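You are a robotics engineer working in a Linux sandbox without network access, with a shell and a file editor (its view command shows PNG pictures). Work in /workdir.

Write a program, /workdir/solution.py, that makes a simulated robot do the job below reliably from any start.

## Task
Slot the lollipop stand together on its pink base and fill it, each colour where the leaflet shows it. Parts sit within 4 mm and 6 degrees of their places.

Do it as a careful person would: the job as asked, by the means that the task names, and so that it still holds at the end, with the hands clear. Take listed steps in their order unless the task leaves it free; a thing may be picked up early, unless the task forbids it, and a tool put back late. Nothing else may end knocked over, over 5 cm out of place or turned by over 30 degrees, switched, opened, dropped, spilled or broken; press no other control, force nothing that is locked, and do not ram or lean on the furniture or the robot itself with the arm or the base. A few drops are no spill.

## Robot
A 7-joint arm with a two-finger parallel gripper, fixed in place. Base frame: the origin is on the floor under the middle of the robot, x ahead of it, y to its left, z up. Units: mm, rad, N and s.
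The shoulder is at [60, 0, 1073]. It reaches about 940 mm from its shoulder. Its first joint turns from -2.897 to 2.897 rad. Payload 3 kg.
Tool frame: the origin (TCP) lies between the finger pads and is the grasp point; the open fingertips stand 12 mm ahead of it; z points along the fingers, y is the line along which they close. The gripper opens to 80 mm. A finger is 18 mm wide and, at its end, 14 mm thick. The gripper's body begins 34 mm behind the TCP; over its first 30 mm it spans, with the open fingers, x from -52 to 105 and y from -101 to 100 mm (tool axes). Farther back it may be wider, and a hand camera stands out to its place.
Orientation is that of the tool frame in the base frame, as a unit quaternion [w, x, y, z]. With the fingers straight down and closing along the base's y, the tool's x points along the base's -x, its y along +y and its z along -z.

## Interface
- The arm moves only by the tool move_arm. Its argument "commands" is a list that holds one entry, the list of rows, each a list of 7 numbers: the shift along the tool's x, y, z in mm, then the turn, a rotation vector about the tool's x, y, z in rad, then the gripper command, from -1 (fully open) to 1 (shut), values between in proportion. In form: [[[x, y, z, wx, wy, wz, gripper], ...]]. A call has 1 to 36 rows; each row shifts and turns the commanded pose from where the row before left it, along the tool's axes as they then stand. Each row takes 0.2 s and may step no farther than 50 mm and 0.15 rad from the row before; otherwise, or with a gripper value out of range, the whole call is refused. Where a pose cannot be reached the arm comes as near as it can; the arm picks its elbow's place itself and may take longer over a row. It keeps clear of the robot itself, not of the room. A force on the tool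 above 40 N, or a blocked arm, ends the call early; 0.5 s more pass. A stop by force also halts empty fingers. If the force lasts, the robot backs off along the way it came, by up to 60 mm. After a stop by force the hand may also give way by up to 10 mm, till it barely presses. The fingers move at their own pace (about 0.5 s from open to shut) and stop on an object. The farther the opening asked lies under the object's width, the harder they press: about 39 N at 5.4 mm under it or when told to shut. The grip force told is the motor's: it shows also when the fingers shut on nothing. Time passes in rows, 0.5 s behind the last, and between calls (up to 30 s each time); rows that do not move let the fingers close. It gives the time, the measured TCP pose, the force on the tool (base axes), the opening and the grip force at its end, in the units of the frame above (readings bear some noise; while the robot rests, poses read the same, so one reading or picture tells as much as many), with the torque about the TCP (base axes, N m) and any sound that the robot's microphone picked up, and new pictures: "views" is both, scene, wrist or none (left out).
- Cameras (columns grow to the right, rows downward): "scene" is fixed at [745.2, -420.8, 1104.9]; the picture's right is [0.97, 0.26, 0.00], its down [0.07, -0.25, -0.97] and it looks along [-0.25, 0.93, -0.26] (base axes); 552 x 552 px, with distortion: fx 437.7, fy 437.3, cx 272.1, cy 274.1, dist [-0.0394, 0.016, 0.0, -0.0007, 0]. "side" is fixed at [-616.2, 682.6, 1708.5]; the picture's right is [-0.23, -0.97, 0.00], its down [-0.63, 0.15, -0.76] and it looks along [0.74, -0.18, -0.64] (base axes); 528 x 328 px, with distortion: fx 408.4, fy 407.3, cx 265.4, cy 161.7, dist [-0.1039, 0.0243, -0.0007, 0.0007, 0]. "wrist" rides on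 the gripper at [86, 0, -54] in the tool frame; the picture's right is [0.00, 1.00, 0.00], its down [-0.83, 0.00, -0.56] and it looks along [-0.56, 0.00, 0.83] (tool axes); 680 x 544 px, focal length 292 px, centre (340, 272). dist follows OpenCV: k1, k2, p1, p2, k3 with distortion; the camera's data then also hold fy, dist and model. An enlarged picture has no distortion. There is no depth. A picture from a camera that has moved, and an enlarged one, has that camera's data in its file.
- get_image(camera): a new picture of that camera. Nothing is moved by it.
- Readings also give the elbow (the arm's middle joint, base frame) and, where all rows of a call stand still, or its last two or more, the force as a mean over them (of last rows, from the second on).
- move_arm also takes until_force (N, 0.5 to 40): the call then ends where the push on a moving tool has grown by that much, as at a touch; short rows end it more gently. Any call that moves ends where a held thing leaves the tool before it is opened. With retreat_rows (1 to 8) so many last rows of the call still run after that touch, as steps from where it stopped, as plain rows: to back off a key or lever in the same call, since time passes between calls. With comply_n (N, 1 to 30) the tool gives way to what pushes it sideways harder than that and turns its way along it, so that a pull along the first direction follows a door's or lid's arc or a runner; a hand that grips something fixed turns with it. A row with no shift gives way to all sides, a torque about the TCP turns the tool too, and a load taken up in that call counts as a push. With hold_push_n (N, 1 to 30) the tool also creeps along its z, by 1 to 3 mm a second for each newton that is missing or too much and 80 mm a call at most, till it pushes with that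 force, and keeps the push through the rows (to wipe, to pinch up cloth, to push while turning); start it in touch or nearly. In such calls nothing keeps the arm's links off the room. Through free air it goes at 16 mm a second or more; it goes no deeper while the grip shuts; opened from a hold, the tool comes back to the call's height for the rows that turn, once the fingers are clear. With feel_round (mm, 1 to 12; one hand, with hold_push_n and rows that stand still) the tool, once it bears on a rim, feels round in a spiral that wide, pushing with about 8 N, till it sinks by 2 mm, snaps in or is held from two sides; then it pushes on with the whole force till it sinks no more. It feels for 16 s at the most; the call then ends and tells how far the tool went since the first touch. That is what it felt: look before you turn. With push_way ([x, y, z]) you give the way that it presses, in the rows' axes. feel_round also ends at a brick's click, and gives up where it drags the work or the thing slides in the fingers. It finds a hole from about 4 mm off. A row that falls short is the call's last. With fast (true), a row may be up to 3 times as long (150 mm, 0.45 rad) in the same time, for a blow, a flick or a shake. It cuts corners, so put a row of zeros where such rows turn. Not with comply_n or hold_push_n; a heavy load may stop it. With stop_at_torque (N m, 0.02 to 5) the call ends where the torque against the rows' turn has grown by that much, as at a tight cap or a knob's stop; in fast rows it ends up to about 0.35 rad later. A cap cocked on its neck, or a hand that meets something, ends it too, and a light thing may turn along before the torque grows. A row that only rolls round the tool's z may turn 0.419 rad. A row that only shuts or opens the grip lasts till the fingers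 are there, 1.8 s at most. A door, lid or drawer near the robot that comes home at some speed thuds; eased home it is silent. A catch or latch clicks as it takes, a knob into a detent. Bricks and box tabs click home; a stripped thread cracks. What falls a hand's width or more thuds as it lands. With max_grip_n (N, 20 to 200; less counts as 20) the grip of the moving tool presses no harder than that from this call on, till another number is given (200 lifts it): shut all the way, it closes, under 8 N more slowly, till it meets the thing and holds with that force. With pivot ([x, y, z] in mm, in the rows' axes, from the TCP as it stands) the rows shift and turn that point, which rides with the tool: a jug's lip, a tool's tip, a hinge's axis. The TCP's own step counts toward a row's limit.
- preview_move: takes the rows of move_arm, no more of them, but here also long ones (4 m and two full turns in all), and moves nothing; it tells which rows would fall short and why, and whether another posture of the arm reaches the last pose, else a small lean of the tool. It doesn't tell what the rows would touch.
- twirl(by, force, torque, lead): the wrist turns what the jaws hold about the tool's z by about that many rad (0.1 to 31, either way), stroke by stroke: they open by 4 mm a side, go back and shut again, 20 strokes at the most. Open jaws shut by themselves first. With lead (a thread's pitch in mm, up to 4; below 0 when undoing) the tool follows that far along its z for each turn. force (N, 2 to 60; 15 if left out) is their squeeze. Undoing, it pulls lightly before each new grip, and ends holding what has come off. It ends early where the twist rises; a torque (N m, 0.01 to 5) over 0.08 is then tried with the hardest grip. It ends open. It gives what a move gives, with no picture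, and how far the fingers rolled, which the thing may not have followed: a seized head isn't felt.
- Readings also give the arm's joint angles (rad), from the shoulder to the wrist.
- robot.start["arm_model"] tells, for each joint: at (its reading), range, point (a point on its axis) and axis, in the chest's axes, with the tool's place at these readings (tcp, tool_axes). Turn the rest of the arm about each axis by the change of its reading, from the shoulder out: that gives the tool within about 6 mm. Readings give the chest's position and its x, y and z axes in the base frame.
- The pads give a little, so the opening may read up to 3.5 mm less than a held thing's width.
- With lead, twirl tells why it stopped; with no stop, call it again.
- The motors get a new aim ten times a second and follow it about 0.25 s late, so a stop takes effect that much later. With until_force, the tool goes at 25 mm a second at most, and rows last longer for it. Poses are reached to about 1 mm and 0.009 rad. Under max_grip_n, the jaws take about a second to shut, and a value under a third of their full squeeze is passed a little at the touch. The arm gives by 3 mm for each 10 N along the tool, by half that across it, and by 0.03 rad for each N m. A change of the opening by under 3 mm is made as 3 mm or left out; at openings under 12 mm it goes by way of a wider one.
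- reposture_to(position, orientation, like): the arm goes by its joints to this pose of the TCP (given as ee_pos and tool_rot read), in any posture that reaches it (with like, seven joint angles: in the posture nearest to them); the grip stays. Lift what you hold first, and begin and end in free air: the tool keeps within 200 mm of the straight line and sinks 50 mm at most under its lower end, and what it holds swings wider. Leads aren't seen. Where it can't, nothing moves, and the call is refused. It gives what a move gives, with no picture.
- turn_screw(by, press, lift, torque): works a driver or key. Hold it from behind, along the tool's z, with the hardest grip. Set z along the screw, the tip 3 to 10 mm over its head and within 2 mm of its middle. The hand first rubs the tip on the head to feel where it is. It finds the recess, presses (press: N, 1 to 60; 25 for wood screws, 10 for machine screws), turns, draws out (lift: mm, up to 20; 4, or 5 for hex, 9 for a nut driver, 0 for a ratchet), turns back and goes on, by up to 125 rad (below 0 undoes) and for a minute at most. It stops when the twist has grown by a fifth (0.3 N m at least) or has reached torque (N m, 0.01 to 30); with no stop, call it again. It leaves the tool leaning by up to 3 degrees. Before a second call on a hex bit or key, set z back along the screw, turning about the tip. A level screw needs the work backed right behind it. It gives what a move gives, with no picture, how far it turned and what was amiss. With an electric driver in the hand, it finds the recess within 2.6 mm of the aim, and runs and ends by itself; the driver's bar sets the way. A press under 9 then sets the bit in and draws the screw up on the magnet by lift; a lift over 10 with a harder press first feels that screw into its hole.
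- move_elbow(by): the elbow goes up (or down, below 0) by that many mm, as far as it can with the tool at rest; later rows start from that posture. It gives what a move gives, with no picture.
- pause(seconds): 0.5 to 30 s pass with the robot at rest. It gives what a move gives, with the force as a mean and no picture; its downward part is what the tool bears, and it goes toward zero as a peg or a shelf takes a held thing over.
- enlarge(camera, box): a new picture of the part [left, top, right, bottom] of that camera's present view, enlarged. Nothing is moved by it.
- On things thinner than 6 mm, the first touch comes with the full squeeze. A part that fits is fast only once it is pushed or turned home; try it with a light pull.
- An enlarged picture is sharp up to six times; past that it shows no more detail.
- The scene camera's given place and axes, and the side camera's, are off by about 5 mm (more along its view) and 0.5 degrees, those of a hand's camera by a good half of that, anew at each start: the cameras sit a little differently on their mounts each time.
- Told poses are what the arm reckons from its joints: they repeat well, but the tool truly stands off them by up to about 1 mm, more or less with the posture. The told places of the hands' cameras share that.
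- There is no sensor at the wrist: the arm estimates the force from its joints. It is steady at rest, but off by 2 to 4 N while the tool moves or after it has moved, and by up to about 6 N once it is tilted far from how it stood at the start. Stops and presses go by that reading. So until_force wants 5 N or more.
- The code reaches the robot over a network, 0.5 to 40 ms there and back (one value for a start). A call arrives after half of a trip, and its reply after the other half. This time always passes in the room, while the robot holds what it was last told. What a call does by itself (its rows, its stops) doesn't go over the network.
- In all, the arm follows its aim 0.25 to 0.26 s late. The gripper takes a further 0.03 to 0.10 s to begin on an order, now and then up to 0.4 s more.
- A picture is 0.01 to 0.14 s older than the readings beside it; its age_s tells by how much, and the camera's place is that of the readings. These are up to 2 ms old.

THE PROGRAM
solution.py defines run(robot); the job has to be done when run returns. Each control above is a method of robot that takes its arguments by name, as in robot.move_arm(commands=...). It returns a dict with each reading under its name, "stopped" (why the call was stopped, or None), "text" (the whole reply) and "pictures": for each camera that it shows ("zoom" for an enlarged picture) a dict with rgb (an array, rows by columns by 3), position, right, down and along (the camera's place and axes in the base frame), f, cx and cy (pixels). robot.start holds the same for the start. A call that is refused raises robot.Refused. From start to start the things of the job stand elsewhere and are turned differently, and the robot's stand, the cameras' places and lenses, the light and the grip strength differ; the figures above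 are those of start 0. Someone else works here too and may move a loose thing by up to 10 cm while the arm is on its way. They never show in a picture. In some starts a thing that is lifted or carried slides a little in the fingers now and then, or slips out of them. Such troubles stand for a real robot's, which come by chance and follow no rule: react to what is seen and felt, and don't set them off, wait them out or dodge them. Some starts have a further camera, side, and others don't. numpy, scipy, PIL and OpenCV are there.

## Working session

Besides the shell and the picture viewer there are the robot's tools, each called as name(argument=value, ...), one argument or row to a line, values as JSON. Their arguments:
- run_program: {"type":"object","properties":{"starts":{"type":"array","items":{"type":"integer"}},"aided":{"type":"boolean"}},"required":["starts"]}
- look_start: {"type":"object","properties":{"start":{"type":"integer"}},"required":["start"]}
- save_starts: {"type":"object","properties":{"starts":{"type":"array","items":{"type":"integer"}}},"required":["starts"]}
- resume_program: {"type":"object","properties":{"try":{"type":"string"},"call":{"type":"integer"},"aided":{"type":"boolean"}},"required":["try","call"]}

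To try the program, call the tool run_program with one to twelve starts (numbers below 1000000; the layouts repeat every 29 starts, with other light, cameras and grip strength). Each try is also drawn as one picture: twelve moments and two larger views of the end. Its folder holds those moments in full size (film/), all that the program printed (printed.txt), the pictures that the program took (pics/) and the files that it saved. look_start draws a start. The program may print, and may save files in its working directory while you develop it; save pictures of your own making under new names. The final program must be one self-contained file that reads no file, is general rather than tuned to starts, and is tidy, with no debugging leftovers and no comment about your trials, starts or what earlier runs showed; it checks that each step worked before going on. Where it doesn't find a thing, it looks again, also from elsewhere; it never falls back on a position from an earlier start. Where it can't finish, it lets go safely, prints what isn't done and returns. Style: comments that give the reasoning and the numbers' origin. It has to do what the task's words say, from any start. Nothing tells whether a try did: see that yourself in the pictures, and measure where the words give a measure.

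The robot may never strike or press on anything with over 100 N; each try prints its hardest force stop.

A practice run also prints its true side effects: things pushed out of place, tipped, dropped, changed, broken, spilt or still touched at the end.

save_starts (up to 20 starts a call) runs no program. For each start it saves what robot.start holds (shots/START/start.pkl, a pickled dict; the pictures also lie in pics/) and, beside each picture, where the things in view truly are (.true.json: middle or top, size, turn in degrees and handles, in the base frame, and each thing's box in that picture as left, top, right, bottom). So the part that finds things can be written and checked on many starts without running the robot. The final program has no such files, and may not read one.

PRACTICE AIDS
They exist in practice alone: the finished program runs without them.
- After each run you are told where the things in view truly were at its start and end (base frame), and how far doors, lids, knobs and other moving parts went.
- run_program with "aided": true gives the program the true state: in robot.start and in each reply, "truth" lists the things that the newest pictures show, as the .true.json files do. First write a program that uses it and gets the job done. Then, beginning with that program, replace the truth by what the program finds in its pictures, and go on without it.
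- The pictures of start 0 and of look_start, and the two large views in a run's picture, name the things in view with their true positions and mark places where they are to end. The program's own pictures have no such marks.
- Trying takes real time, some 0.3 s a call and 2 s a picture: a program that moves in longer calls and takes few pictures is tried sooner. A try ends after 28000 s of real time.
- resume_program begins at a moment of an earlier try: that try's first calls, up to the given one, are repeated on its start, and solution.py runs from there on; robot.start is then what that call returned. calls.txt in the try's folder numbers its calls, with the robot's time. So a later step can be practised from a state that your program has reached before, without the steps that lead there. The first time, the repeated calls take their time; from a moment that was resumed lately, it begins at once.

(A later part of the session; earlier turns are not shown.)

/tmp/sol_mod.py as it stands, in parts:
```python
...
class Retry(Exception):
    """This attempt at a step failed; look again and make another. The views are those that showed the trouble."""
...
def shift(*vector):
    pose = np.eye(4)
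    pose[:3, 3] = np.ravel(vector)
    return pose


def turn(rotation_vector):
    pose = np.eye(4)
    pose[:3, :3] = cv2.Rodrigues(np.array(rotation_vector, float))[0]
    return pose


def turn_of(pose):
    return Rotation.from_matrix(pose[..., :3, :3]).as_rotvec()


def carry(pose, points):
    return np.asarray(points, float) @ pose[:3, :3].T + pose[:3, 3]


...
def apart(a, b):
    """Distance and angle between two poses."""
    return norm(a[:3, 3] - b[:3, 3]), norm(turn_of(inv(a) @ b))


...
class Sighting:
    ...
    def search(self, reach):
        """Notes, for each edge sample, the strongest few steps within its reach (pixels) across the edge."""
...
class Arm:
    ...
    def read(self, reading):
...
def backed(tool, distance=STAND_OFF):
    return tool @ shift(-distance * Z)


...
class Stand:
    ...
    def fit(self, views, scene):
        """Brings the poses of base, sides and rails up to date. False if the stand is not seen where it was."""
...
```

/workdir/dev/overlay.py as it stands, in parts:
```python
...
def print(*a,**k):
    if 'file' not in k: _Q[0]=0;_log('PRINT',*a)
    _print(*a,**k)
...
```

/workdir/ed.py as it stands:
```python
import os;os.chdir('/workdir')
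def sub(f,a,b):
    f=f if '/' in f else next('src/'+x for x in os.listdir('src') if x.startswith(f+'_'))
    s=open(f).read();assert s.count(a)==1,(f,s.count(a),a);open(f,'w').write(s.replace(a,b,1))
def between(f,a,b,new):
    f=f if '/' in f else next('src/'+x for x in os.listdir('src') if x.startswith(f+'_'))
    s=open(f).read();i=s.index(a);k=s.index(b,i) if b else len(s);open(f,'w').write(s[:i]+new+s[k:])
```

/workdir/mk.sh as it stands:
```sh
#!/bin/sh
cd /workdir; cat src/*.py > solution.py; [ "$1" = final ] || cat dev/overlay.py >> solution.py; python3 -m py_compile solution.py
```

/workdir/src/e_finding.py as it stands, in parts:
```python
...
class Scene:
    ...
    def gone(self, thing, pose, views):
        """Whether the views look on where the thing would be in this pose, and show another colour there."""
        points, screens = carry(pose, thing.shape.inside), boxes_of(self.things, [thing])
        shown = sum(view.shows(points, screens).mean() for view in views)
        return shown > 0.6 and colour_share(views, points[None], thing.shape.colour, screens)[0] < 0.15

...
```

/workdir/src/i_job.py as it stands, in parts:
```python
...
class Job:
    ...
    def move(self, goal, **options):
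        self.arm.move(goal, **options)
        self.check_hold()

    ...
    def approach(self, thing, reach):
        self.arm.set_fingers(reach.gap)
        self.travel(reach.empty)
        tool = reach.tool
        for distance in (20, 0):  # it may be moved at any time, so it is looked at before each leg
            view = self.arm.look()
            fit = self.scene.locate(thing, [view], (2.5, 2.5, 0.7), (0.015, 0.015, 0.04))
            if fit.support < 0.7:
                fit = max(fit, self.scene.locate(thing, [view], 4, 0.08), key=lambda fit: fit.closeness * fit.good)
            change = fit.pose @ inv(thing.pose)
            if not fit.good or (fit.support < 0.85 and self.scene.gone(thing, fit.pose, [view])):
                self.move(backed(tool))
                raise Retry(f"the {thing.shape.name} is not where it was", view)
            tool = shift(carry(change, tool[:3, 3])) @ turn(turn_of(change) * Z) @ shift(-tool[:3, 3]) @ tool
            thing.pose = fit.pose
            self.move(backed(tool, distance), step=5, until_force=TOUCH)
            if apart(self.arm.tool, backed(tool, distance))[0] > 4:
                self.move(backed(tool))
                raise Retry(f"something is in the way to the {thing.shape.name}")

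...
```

```bash
cd /workdir && sed -n 251,520p src/i_job.py; cat dev/overlay.py; cat summ.sh
```

```text
        self.arm.set_fingers(self.arm.opening + 0.3)  # takes the squeeze off before the pads part from it
        self.arm.set_fingers(gap)
        self.move(backed(self.arm.aim), step=8)

    def bring_over(self, pose):
        """Carries the held thing to above a pose, and sets the hand anew if it slides. Gives the reach and a view."""
        shape = self.held.shape
        for _ in range(4):
            feet = carry(self.hold, shape.feet)
            drop = self.planner().delivery(shape, self.hold, self.pick.width, alike_poses(shape, pose), self.arm.posture)
            if drop.cost >= IMPOSSIBLE:
                break
            self.travel(drop.laden)
            view = self.arm.look()
            self.fit_held(view)
            if norm(carry(self.hold, shape.feet) - feet, axis=1).max() < 8:
                return drop, view
        return None, None

    def leave_at(self, spot, gap):
        tool = nearest_alike(self.held.shape, spot, self.held.pose) @ inv(self.hold)
        self.move(raised(tool, max(0, self.arm.tool[2, 3] - tool[2, 3])))
        self.move(raised(tool, -30), step=2.5, until_force=TOUCH)
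        self.move(raised(self.arm.tool, 0.3))  # takes the strain off it
        self.release(gap)

    def put_down(self, *spots):
        """Sets the held thing down: at a given spot if that can be done, else at a free one or where it came from."""
        free = () if self.held.shape in (SIDE, CARD) else itertools.islice(self.planner().free_spots(self.held), 40)
        for spot in itertools.chain(spots, (spot for _, spot in free), [self.origin]):
            drop, _ = self.bring_over(spot)
            if drop:
                return self.leave_at(spot, drop.gap)
        raise Stuck(f"there is no room for the {self.held.shape.name}")

    # Slotting in -----------------------------------------------------------------------------------------------------

    def misfit(self, goal):
        """How far each foot of the held thing is from its place."""
        return carry(self.held.pose, self.held.shape.feet) - carry(goal, self.held.shape.feet)

    def goal_of(self, place):
        return nearest_alike(place.shape, self.stand.opening(place), self.held.pose)

    def sight(self):
        """Measures the held thing and the stand in one picture, so that the camera's errors cancel."""
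        view = self.arm.look()
        if not self.fit_held(view):
            raise Retry(f"the {self.held.shape.name} is not seen in the hand")
        self.fit_stand([view])

    def hover(self, place, aside):
        """Brings the feet just over their place. The hand turns only in steps of half a degree, so that comes first."""
        lift = shift(aside * np.cross(Z, self.arm.tool[:3, 1]) + (place.shape.entry + 4) * Z)
        for _ in range(3):
            self.move(lift @ self.goal_of(place) @ inv(self.hold), step=8)
            self.sight()
            above = lift @ self.goal_of(place)
            uneven = np.ptp(self.misfit(above), axis=0).max()
            if uneven < 1.5 and np.all(np.less(apart(self.held.pose, above), (5, 1.5 * DEG))):
                break
        for _ in range(3):
            off = self.misfit(above).mean(0)
            if np.all(np.abs(off) < [0.55, 0.55, 1.5]):
                break
            self.move(shift(-off) @ self.arm.aim, step=5)

    def lower(self, place):
        """Goes down until something is felt, and tells how high over its place each foot then is."""
        self.move(raised(self.arm.aim, -self.misfit(self.goal_of(place))[:, 2].mean() - 6), step=2, until_force=TOUCH)
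        self.sight()
        return self.misfit(self.goal_of(place))[:, 2]

    def seat(self, place):
        drop, view = self.bring_over(self.stand.due(place))
        if not drop:
            raise Retry(f"the grip does not suit the {place.name}")
        self.fit_stand([view])
        for aside in (0, 1, -1, 2, -2):  # along the line of sight, where a picture tells least
            self.hover(place, aside * place.shape.play)
            heights = self.lower(place)
            if -4 < heights.max() < place.shape.home:
                break
            self.move(raised(self.arm.aim, place.shape.entry + 4 - heights.min()))
        else:
            self.move(raised(self.arm.aim, drop.rise - place.shape.entry))
            raise Retry(f"the {place.name} does not go in")
        tool = raised(self.arm.tool, 0.3)
        if isinstance(place.shape, Lollipop):  # it is leant back by most of its play, so as not to topple at random
            pivot = shift(carry(self.held.pose, (HOLE_DEPTH / 2 - STICK_END) * Z))
            leaning = (self.base.pose @ turn(-3.2 * DEG * X))[:3, 2]
            tool = pivot @ swing(self.held.pose[:3, 2], leaning) @ inv(pivot) @ tool
        self.move(tool, step=2)
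        place.thing = self.held
        self.release(drop.gap)
        place.thing.pose = nearest_alike(place.shape, place.thing.pose, self.stand.due(place))
        self.check_seat(place)

    def check_seat(self, place):
        views = [self.arm.look()]
        if not (self.stand.fit(views, self.scene) and self.stand.sits(place, views, self.scene)):
            self.inspect()

    def straighten_lollipop(self, place):
        """Rolls a lollipop to the middle of a wall of its hole, between fingers that close to just its width."""
        planner, lean, options = self.planner([place.thing]), self.stand.lean(place), []
        for axis, way in enumerate(self.base.pose[:3, :2].T):
            for tool in tools_round(place.thing.pose[:3, 3] - lean[axis] / 2 * way, heading(way), range(0, 61, 12)):
                askew = 1 - abs(tool[:3, 1] @ way)
                if askew < 0.15 and abs(lean[axis]) < abs(lean[1 - axis]) + 1.5:
                    reach = planner.for_hand(backed(tool, BALL_AHEAD), BALL_WIDTH + abs(lean[axis]), 0, 10 * askew)
                    options.append((planner.for_arm(reach, self.arm.posture), axis))
        reach, axis = min(options, key=lambda option: option[0].cost)
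        if reach.cost < 2 * AWKWARD:
            self.approach(place.thing, reach)
            self.fit_stand([self.arm.look()])
            lean[axis] *= -0.15  # a little past the middle, since the tip stays behind in its corner
            ball = self.stand.opening(place)[:3, 3] + self.base.pose[:3, :2] @ lean
            self.move(self.arm.aim @ shift(carry(inv(self.arm.tool), ball) * Y), step=2)
            self.arm.set_fingers(2 * BALL_RADIUS + 0.3)
            self.arm.set_fingers(reach.gap - 4)
            self.move(backed(self.arm.aim), step=8)
            self.check_seat(place)

    def straighten_side(self, place):
        """Stands a side up between the fingers. They stop 2 mm short of it, since letting go of a grip can tip it."""
        due, planner, reaches = self.stand.due(place), self.planner(), []
        for angle, roll, lean in itertools.product((0, 180), range(-30, 31, 15), range(-48, 49, 16)):
            slant = np.sin(abs(roll) * DEG)  # a far side is reached only with the fingers slanting across it
            pads = (due @ shift(POST_X, 0, SIDE_HEIGHT - 11 - 12 * slant) @ turn(angle * DEG * Z) @ DOWN
                    @ turn(roll * DEG * X) @ turn(lean * DEG * Y))
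            reach = planner.for_hand(backed(pads, 3), 30 + 50 * slant, 0, (lean / 30) ** 2 + 6 * slant)
            reaches.append(planner.for_arm(reach, self.arm.posture))
        reach = cheapest(reaches)[0]
        if reach.cost >= IMPOSSIBLE:
            return
        self.arm.set_fingers(reach.gap)
        self.travel(reach.empty)
        self.move(reach.tool, step=5, until_force=TOUCH)
        x, y, z = np.abs(due[:3, 1] @ reach.tool[:3, :3])
        self.arm.set_fingers((10 + 18 * (x + z)) / y)  # leaves 10 mm between the nearest corners of the 18 mm pads
        self.arm.robot.pause(seconds=1)
        self.arm.set_fingers(reach.gap)
        self.move(backed(reach.tool))
        self.fit_stand([self.arm.look()])

    # The steps -------------------------------------------------------------------------------------------------------

    def push_out(self, thing):
        """Slides a lollipop away from what keeps the fingers off it, if that can be done."""
        reach, stroke = self.planner([thing]).pushing(thing)
        if reach.cost < IMPOSSIBLE:
            self.approach(thing, reach)
            self.move(shift(stroke) @ self.arm.aim, step=4, until_force=TOUCH)
            self.move(shift(-3 * unit(stroke)) @ self.arm.aim)
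            self.move(backed(self.arm.aim))
            self.scene.things.remove(thing)
            raise Retry(f"the {thing.shape.name} had to be pushed into the open")

    def lay_elsewhere(self, thing, place):
        """Lays a thing where it can be taken when its place's turn has come. False if no way to do so is found."""
        planner = self.planner([thing])
        picks = cheapest(map(planner.for_arm, planner.picks(thing, grips_to_shift(thing))))[:12] or [Reach()]
        if picks[0].cost > AWKWARD + 1 and isinstance(thing.shape, Lollipop):
            self.push_out(thing)
        pick, spot = planner.shifting(thing, picks, self.stand.due(place),
                                      self.planner([thing], self.stand.coming(place)))
        if spot is not None:
            self.take(thing, pick)
            self.put_down(spot)
        return spot is not None

    def clear_the_way(self):
        """Goes through the job in thought. What the growing stand would put out of reach is laid elsewhere now."""
        used = []
        for place in self.stand.empty():
            goal, coming = self.stand.due(place), self.stand.coming(place)
            costs = {thing: self.planner([thing, *used], coming).fitting(thing, goal).cost
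                     for thing in self.loose(place.shape) if thing not in used}
            for thing in sorted(costs, key=costs.get)[:1]:
                used.append(thing)
                if costs[thing] > AWKWARD and place.shape not in (SIDE, CARD):
                    self.lay_elsewhere(thing, place)
        self.way_is_clear = True

    def fill(self, place):
        picks = {thing: self.planner([thing]).fitting(thing, self.stand.due(place))
                 for thing in self.loose(place.shape)}
        if not picks:
            raise Retry(f"no {place.shape.name} is to be seen")
        thing = min(picks, key=lambda thing: picks[thing].cost)
        if picks[thing].cost < IMPOSSIBLE:
            self.take(thing, picks[thing])
            self.seat(place)
        elif not any(self.lay_elsewhere(thing, place) for thing in picks):
            raise Stuck(f"the {place.shape.name} cannot be reached")

    def inspect(self):
        """Looks at the stand from all round. A part that bears others sits right if they do."""
        self.arm.set_fingers(80)
        views = self.look_round(self.base.middle)
        self.fit_stand(views)
        filled = [place for place in self.stand.places if place.thing]
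        for place in filled:
            if not any(place in other.bearers for other in filled) and self.stand.sits(place, views, self.scene) is False:
                place.thing = None
                raise Retry(f"the {place.name} does not sit right", *views)

    def step(self):
        if self.held:
            self.put_down()
        elif not self.stand:
            self.survey()
        elif self.trouble:
            self.look_again()
        elif self.stand.to_straighten():
            place = self.stand.to_straighten()[0]
            place.nudges_left -= 1
            (self.straighten_side if place.shape is SIDE else self.straighten_lollipop)(place)
        elif not self.way_is_clear:
            self.clear_the_way()
        elif self.stand.empty():
            self.fill(self.stand.empty()[0])
        else:
            self.inspect()
            self.approved = not self.stand.to_straighten()

    def do(self):
        fewest, steps = np.inf, 0
        while not self.approved:
            try:
                self.step()
            except Retry as trouble:
                print("Trying again:", trouble)
                self.trouble = trouble
                self.arm.kinematics.failed += self.to_blame
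            steps += 1
            if self.stand and len(self.stand.empty()) < fewest:
                fewest, steps, self.arm.kinematics.failed = len(self.stand.empty()), 0, []
            if steps > PATIENCE:
                raise Stuck("the same step keeps failing")

    def let_go(self):
        """Sets down what is held, by touch where it is if there is no better way, and takes the hand clear."""
        with contextlib.suppress(Retry, Stuck):
            if self.held:
                self.put_down()
        with contextlib.suppress(Retry):
            if self.held:
                lowest = carry(self.held.pose, self.held.shape.balls[:, :3])[:, 2].min()
                self.move(raised(self.arm.aim, self.scene.table_height - lowest), step=5, until_force=TOUCH)
                self.release(self.pick.gap)


def run(robot):
    job = Job(robot)
    try:
        job.do()
    except (Stuck, robot.Refused) as trouble:
        job.let_go()
        print(f"Not finished: {trouble}.")
    for place in job.stand.places if job.stand else ():
        if not place.thing or job.stand.leans(place):
            print(f"The {place.name} {'may lean too far' if place.thing else 'is not in place'}.")


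# ======== DEV OVERLAY ========
import pickle,time,traceback
np.set_printoptions(precision=1,suppress=True,linewidth=220)
_L=open('log.txt','w');_J=[None];_N=[0];_TR=[[]];_T=[0];_C=[0]
def _log(*a): print('%5.0f c%-3d'%(_T[0],_C[0]),*a,file=_L,flush=True)
def _wrap(cls,name,before=None,after=None):
    f=getattr(cls,name)
    def g(self,*a,**k):
        if before: before(self,*a,**k)
        r=f(self,*a,**k)
        if after: after(self,r,*a,**k)
        return r
    setattr(cls,name,g)
class _Rob:
    def __init__(s,r): s.r=r;s.start=r.start;s.Refused=r.Refused
    def __getattr__(s,n):
        def g(**k):
            _C[0]+=1
            try: r=getattr(s.r,n)(**k)
            except s.Refused as e: _log('REFUSED',n,e);raise
            _T[0]=r.get('time_s',_T[0])
            if r.get('truth') and r.get('pictures'): _TR[0]=r['truth']
            ex={a:b for a,b in r.items() if a not in('stopped','text','time_s','ee_pos','tool_rot','force','ft_torque','opening','grip_force','joint angles','elbow','chest position','chest axes','pictures','truth','age_s') and 'mean' not in a and 'joints allow' not in a and a not in('taken','stops so far') and not a.startswith('stopped') and 'times; it' not in a}
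            if r.get('stopped') or ex: _log('   !',n,(r.get('stopped') or '').replace('the force on the tool changed by as much as was asked','TOUCH').split('; the commanded')[0][:150],ex,r.get('force'),r.get('opening'))
            return r
        return g
_CEN={'base':[0,0,12],'side':[0,0,87.5],'rail':[0,0,11],'card':[0,0,46],'panel holder':[0,0,13],'drilled block':[0,0,14],'leaflet':[0,96,133]}
def _err(t):
    c=carry(t.pose,_CEN.get(t.shape.name,[0,0,-31.8]))
    e=[(c-x['centre'],x['tilt']) for x in _TR[0] if t.shape.name in x['name']]
    return min(e,key=lambda v:norm(v[0])) if e else ''
def _saw(self,v,pic):
    j=_J[0];_N[0]+=1;v.n=_N[0]
    pickle.dump(dict(pic={k:x for k,x in pic.items() if k!='rgb'},png=cv2.imencode('.png',pic['rgb'])[1],tool=self.tool,opening=self.opening,posture=self.posture,gains=self.camera.gains,offset=self.camera.offset,
      things=[(t.shape.name,t.pose,t is j.held) for t in j.scene.things],h=j.scene.table_height,outline=j.scene.table_outline,truth=_TR[0]),open('v%03d.pkl'%v.n,'wb'))
_wrap(Arm,'view_of',after=_saw)
_ft=fit_things;_Q=[0]
def fit_things(things,views,*a,**k):
    f=_ft(things,views,*a,**k)
    if not _Q[0]: _log('    fit',things[0].shape.name[:6],len(things),'v',[v.n for v in views],'sup %.2f col %.2f n %d'%(f.support,f.colour,f.samples),'d',Thing(things[0].shape,f.pose).middle-things[0].middle,turn_of(f.pose@inv(things[0].pose))/DEG,'err',*_err(Thing(things[0].shape,f.pose)))
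    return f
def _q(v):
    def g(*a,**k): _Q[0]=v
    return g
def _fm(s,r,v): _Q[0]=0;_log('found',len(s.things),'missing',s.missing(),'cpu %.0f'%time.process_time())
_wrap(Scene,'find_missing',_q(1),_fm)
_wrap(Job,'survey',after=lambda s,r:_log('gains',s.arm.camera.gains*10,'cam',s.arm.camera.offset[:3,3],'table %.1f'%s.scene.table_height,[p.name[0] for p in s.stand.places[5:]]))
_wrap(Job,'take',lambda s,t,p:_log('TAKE',t.shape.name,t.pose[:3,3],'cost %.1f gap %d rise %d'%(p.cost,p.gap,p.rise),'z',p.tool[:3,2]*10,'cpu %.0f'%time.process_time()))
_wrap(Job,'seat',lambda s,p:_log('SEAT',p.name))
_wrap(Job,'release',lambda s,*a:_log('RELEASE',s.arm.force))
_wrap(Job,'lay_elsewhere',lambda s,t,*a:_log('LAY',t.shape.name),lambda s,r,*a:_log('laid',r))
_wrap(Job,'straighten_side',lambda s,p:_log('STRAIGHTEN',p.name))
_wrap(Job,'straighten_lollipop',lambda s,p:_log('TOUCHUP',p.name,s.stand.lean(p),_err(p.thing)[1:]),lambda s,r,p:_log('TOUCHED',s.stand.lean(p),_err(p.thing)[1:]))
_wrap(Planner,'pushing',after=lambda s,r,t:_log('PUSH',t.shape.name,t.pose[:3,3],'cost %.1f'%r[0].cost,r[1]))
_wrap(Job,'look_again',lambda s,*a:_log('LOOK AGAIN'))
_wrap(Job,'hover',after=lambda s,g,p,h:_log('  hover',h,*(s.misfit(s.goal_of(p))@s.base.pose[:3,:3]),'F',s.arm.force))
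_wrap(Job,'lower',after=lambda s,r,p,*a:_log('  lower',*(s.misfit(s.goal_of(p))@s.base.pose[:3,:3]),'F',s.arm.force@s.base.pose[:3,:3]))
def _sf(s,f,views,sc):
    _log('    stand v',[v.n for v in views],'share %.2f n %d'%(_LF[0].share,_LF[0].samples),'d',(s.base.pose-s.rest)[:3,3]@s.rest[:3,:3],*[f"{p.name[0]}{(p.thing.middle-Thing(p.shape,s.due(p)).middle)@s.rest[:3,:3]}t{(_err(p.thing) or '??')[1]}" for p in s.places[:4] if p.thing])
_LF=[None];_wrap(Fit,'__init__',after=lambda s,*a:_LF.__setitem__(0,s))
_wrap(Stand,'fit',after=_sf)
_wrap(Arm,'reposture',lambda s,q:np.abs(s.posture-q).max()>.7 and _log('   repost',(s.posture-q)*10,q*10))
_H=[None]
def _fh0(s,v,**k): _Q[0]=1;_H[0]=(s.hold,time.process_time());_FL.clear()
def _fh1(s,r,v,**k):
    _Q[0]=0;f=next((f for f in _FL if f.pose is s.held.pose),_FL[0])
    if not r: _log('    HELD NOT SEEN')
    _log('    held',s.held.shape.name[:6],'v',_N[0],'sup %.2f first %.2f/%d'%(f.support,_FL[0].support,len(_FL)),'slid',(s.hold@inv(_H[0][0]))[:3,3],turn_of(s.hold@inv(_H[0][0]))/DEG,'err',*_err(s.held),'op',s.arm.opening)
_FL=[];_wrap(Fit,'__init__',after=lambda s,*a:_FL.append(s))
_wrap(Job,'fit_held',_fh0,_fh1)
_wrap(Stand,'sits',after=lambda s,r,p,*a:r or _log('  NOT SITTING',p.name))
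_wrap(Job,'inspect',lambda s:_log('INSPECT'))
_print=print
def print(*a,**k):
    if 'file' not in k: _Q[0]=0;_log('PRINT',*a)
    _print(*a,**k)
_wrap(Job,'__init__',after=lambda s,*a:_J.__setitem__(0,s))
_run=run
def run(robot):
    try: _run(_Rob(robot))
    except Exception as e: _log(traceback.format_exc());print('CRASH',repr(e)[:200])
    finally:
        _log('END',[(t['name'].split()[0][:3],t['tilt']) for t in _TR[0] if t.get('centre',[0,0,0])[2]>790 and any(k in t['name'] for k in('lolli','rail','side','header'))])
        print('t',_T[0],'calls',_C[0],'pics',_N[0],'cpu %.0f'%time.process_time())
#!/bin/sh
# summary of a run number
for d in /workdir/runs/$1_start*; do echo "== $(basename $d) lays $(grep -c ' LAY ' $d/log.txt) straight $(grep -c STRAIGHTEN $d/log.txt) touch $(grep -c TOUCHUP $d/log.txt) push $(grep -c PUSH $d/log.txt) xl $(grep -E ' hover -?[12]' $d/log.txt | wc -l) surveys $(grep -c ' found ' $d/log.txt) $(grep ' END' $d/log.txt | sed "s/.*END//;s/[(',]//g;s/)/,/g")"; done
```

```bash
cd /workdir && cat > /tmp/e.py <<'EOF'
from ed import *
sub('i', """            change = fit.pose @ inv(thing.pose)
            if not fit.good or (fit.support < 0.85 and self.scene.gone(thing, fit.pose, [view])):
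                self.move(backed(tool))
                raise Retry(f"the {thing.shape.name} is not where it was", view)
            tool = shift(carry(change, tool[:3, 3])) @ turn(turn_of(change) * Z) @ shift(-tool[:3, 3]) @ tool
            thing.pose = fit.pose
""", """            change = fit.pose @ inv(thing.pose)
            seen = fit.good and (fit.support > 0.85 or not self.scene.gone(thing, fit.pose, [view]))
            thing.pose = fit.pose if seen else thing.pose
            if not seen or apart(change @ tool, tool)[0] > 7:  # farther than the room that a grip is planned with
                self.move(backed(tool))
                raise Retry(f"the {thing.shape.name} is not where it was", view)
            tool = shift(carry(change, tool[:3, 3])) @ turn(turn_of(change) * Z) @ shift(-tool[:3, 3]) @ tool
""")
EOF
cp /tmp/e.py ./e_tmp.py && python3 e_tmp.py && rm e_tmp.py && ./mk.sh && python3 - <<'EOF'
import re,glob,numpy as np
# distribution of approach corrections in recent runs
out=[]
for f in sorted(glob.glob('/workdir/runs/03[0-3]_start*/log.txt')):
    L=open(f).read().split('\n')
    for i,l in enumerate(L):
        if ' TAKE ' in l:
            for m in L[i+1:i+8]:
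                if ' fit ' in m:
                    d=re.search(r' d \[([^\]]*)\]',m)
                    v=np.array(d.group(1).split(),float)
                    out.append((np.linalg.norm(v),f.split('/')[-2],m[:150]))
                if 'held' in m or 'TAKE' in m: break
out.sort(reverse=True)
print(len(out))
for o in out[:15]: print('%.1f'%o[0],o[1],o[2])
EOF
```

```text
946
11.9 032_start28   815 c481     fit green  1 v [148] sup 0.02 col 0.99 n 74 d [  5.7 -10.3  -1.4] [2.  0.  2.8] err [-11.6  -3.8  -2.4] 81
8.7 032_start35   647 c428     fit yellow 1 v [130] sup 1.00 col 0.91 n 74 d [-7.4  3.4  3.2] [-0.2  2.8 14.7] err [0.6 0.1 3.6] 81
8.0 033_start91   363 c224     fit green  1 v [59] sup 0.07 col 0.67 n 74 d [ 4.8 -5.6  3. ] [ 1.8 -0.3  6. ] err [-8.7  2.5  3.9] 81
7.3 032_start35    77 c34      fit red lo 1 v [11] sup 0.68 col 0.83 n 56 d [ 0.2 -2.  -7. ] [ 1.9  0.9 -0.9] err [ 1.  -1.5 -4.6] 81
7.3 032_start28   136 c56      fit green  1 v [17] sup 0.14 col 0.70 n 72 d [-5.   2.9  4.4] [ 3.4 -0.5 -3.7] err [ -1.1 -10.2   3.9] 81
6.5 033_start91   363 c224     fit green  1 v [59] sup 0.96 col 0.98 n 74 d [ 6.4 -1.   0.8] [ 0.3 -0.1 11. ] err [-0.3  0.5  1.9] 81
6.3 032_start41   442 c270     fit green  1 v [74] sup 0.22 col 0.77 n 55 d [-5.8 -2.5 -0.4] [0.4 0.1 6.4] err [ 1.8 -0.7 -0.9] 81
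6.0 032_start28   136 c56      fit green  1 v [17] sup 0.17 col 0.82 n 72 d [ 2.2 -5.6  0.2] [ 0.1 -0.  -2.3] err [  0.7 -16.   -0.4] 81
5.8 032_start46   484 c290     fit green  1 v [71] sup 0.02 col 0.91 n 74 d [ 1.   2.1 -5.3] [ 3.  -3.8 -2. ] err [ 14.  -13.2  -2.7] 81
5.7 032_start28   197 c78      fit green  1 v [21] sup 0.57 col 0.88 n 55 d [-2.6  4.1 -2.9] [ 0.7 -0.2 -0.9] err [-2.1  3.2 -3.3] 81
5.6 032_start46   484 c290     fit green  1 v [71] sup 0.03 col 0.94 n 74 d [-3.4  4.4 -0.3] [ 0.2 -0.2  7.4] err [ 11.4 -10.1   0.1] 81
5.1 032_start35   415 c247     fit card 1 v [62] sup 0.45 col 0.88 n 125 d [ 5.  -0.5  1. ] [ 0.5 -4.  -0.4] err [ 5.  -0.3  2.8] 0
4.8 032_start16   524 c328     fit red lo 1 v [90] sup 0.02 col 0.78 n 74 d [ 4.  -1.  -2.5] [ 2.4 -2.7  2.5] err [-6.3 15.7  0.7] 81
4.8 032_start41   442 c270     fit green  1 v [74] sup 0.18 col 0.76 n 55 d [-4.7 -0.9 -0.4] [0.4 0.1 6.3] err [ 1.9 -0.6 -1. ] 81
4.8 032_start41   442 c270     fit green  1 v [74] sup 0.13 col 0.84 n 52 d [-4.4 -1.8 -0.5] [ 0.7  0.1 -0.7] err [ 5.3  0.2 -0.8] 81
```

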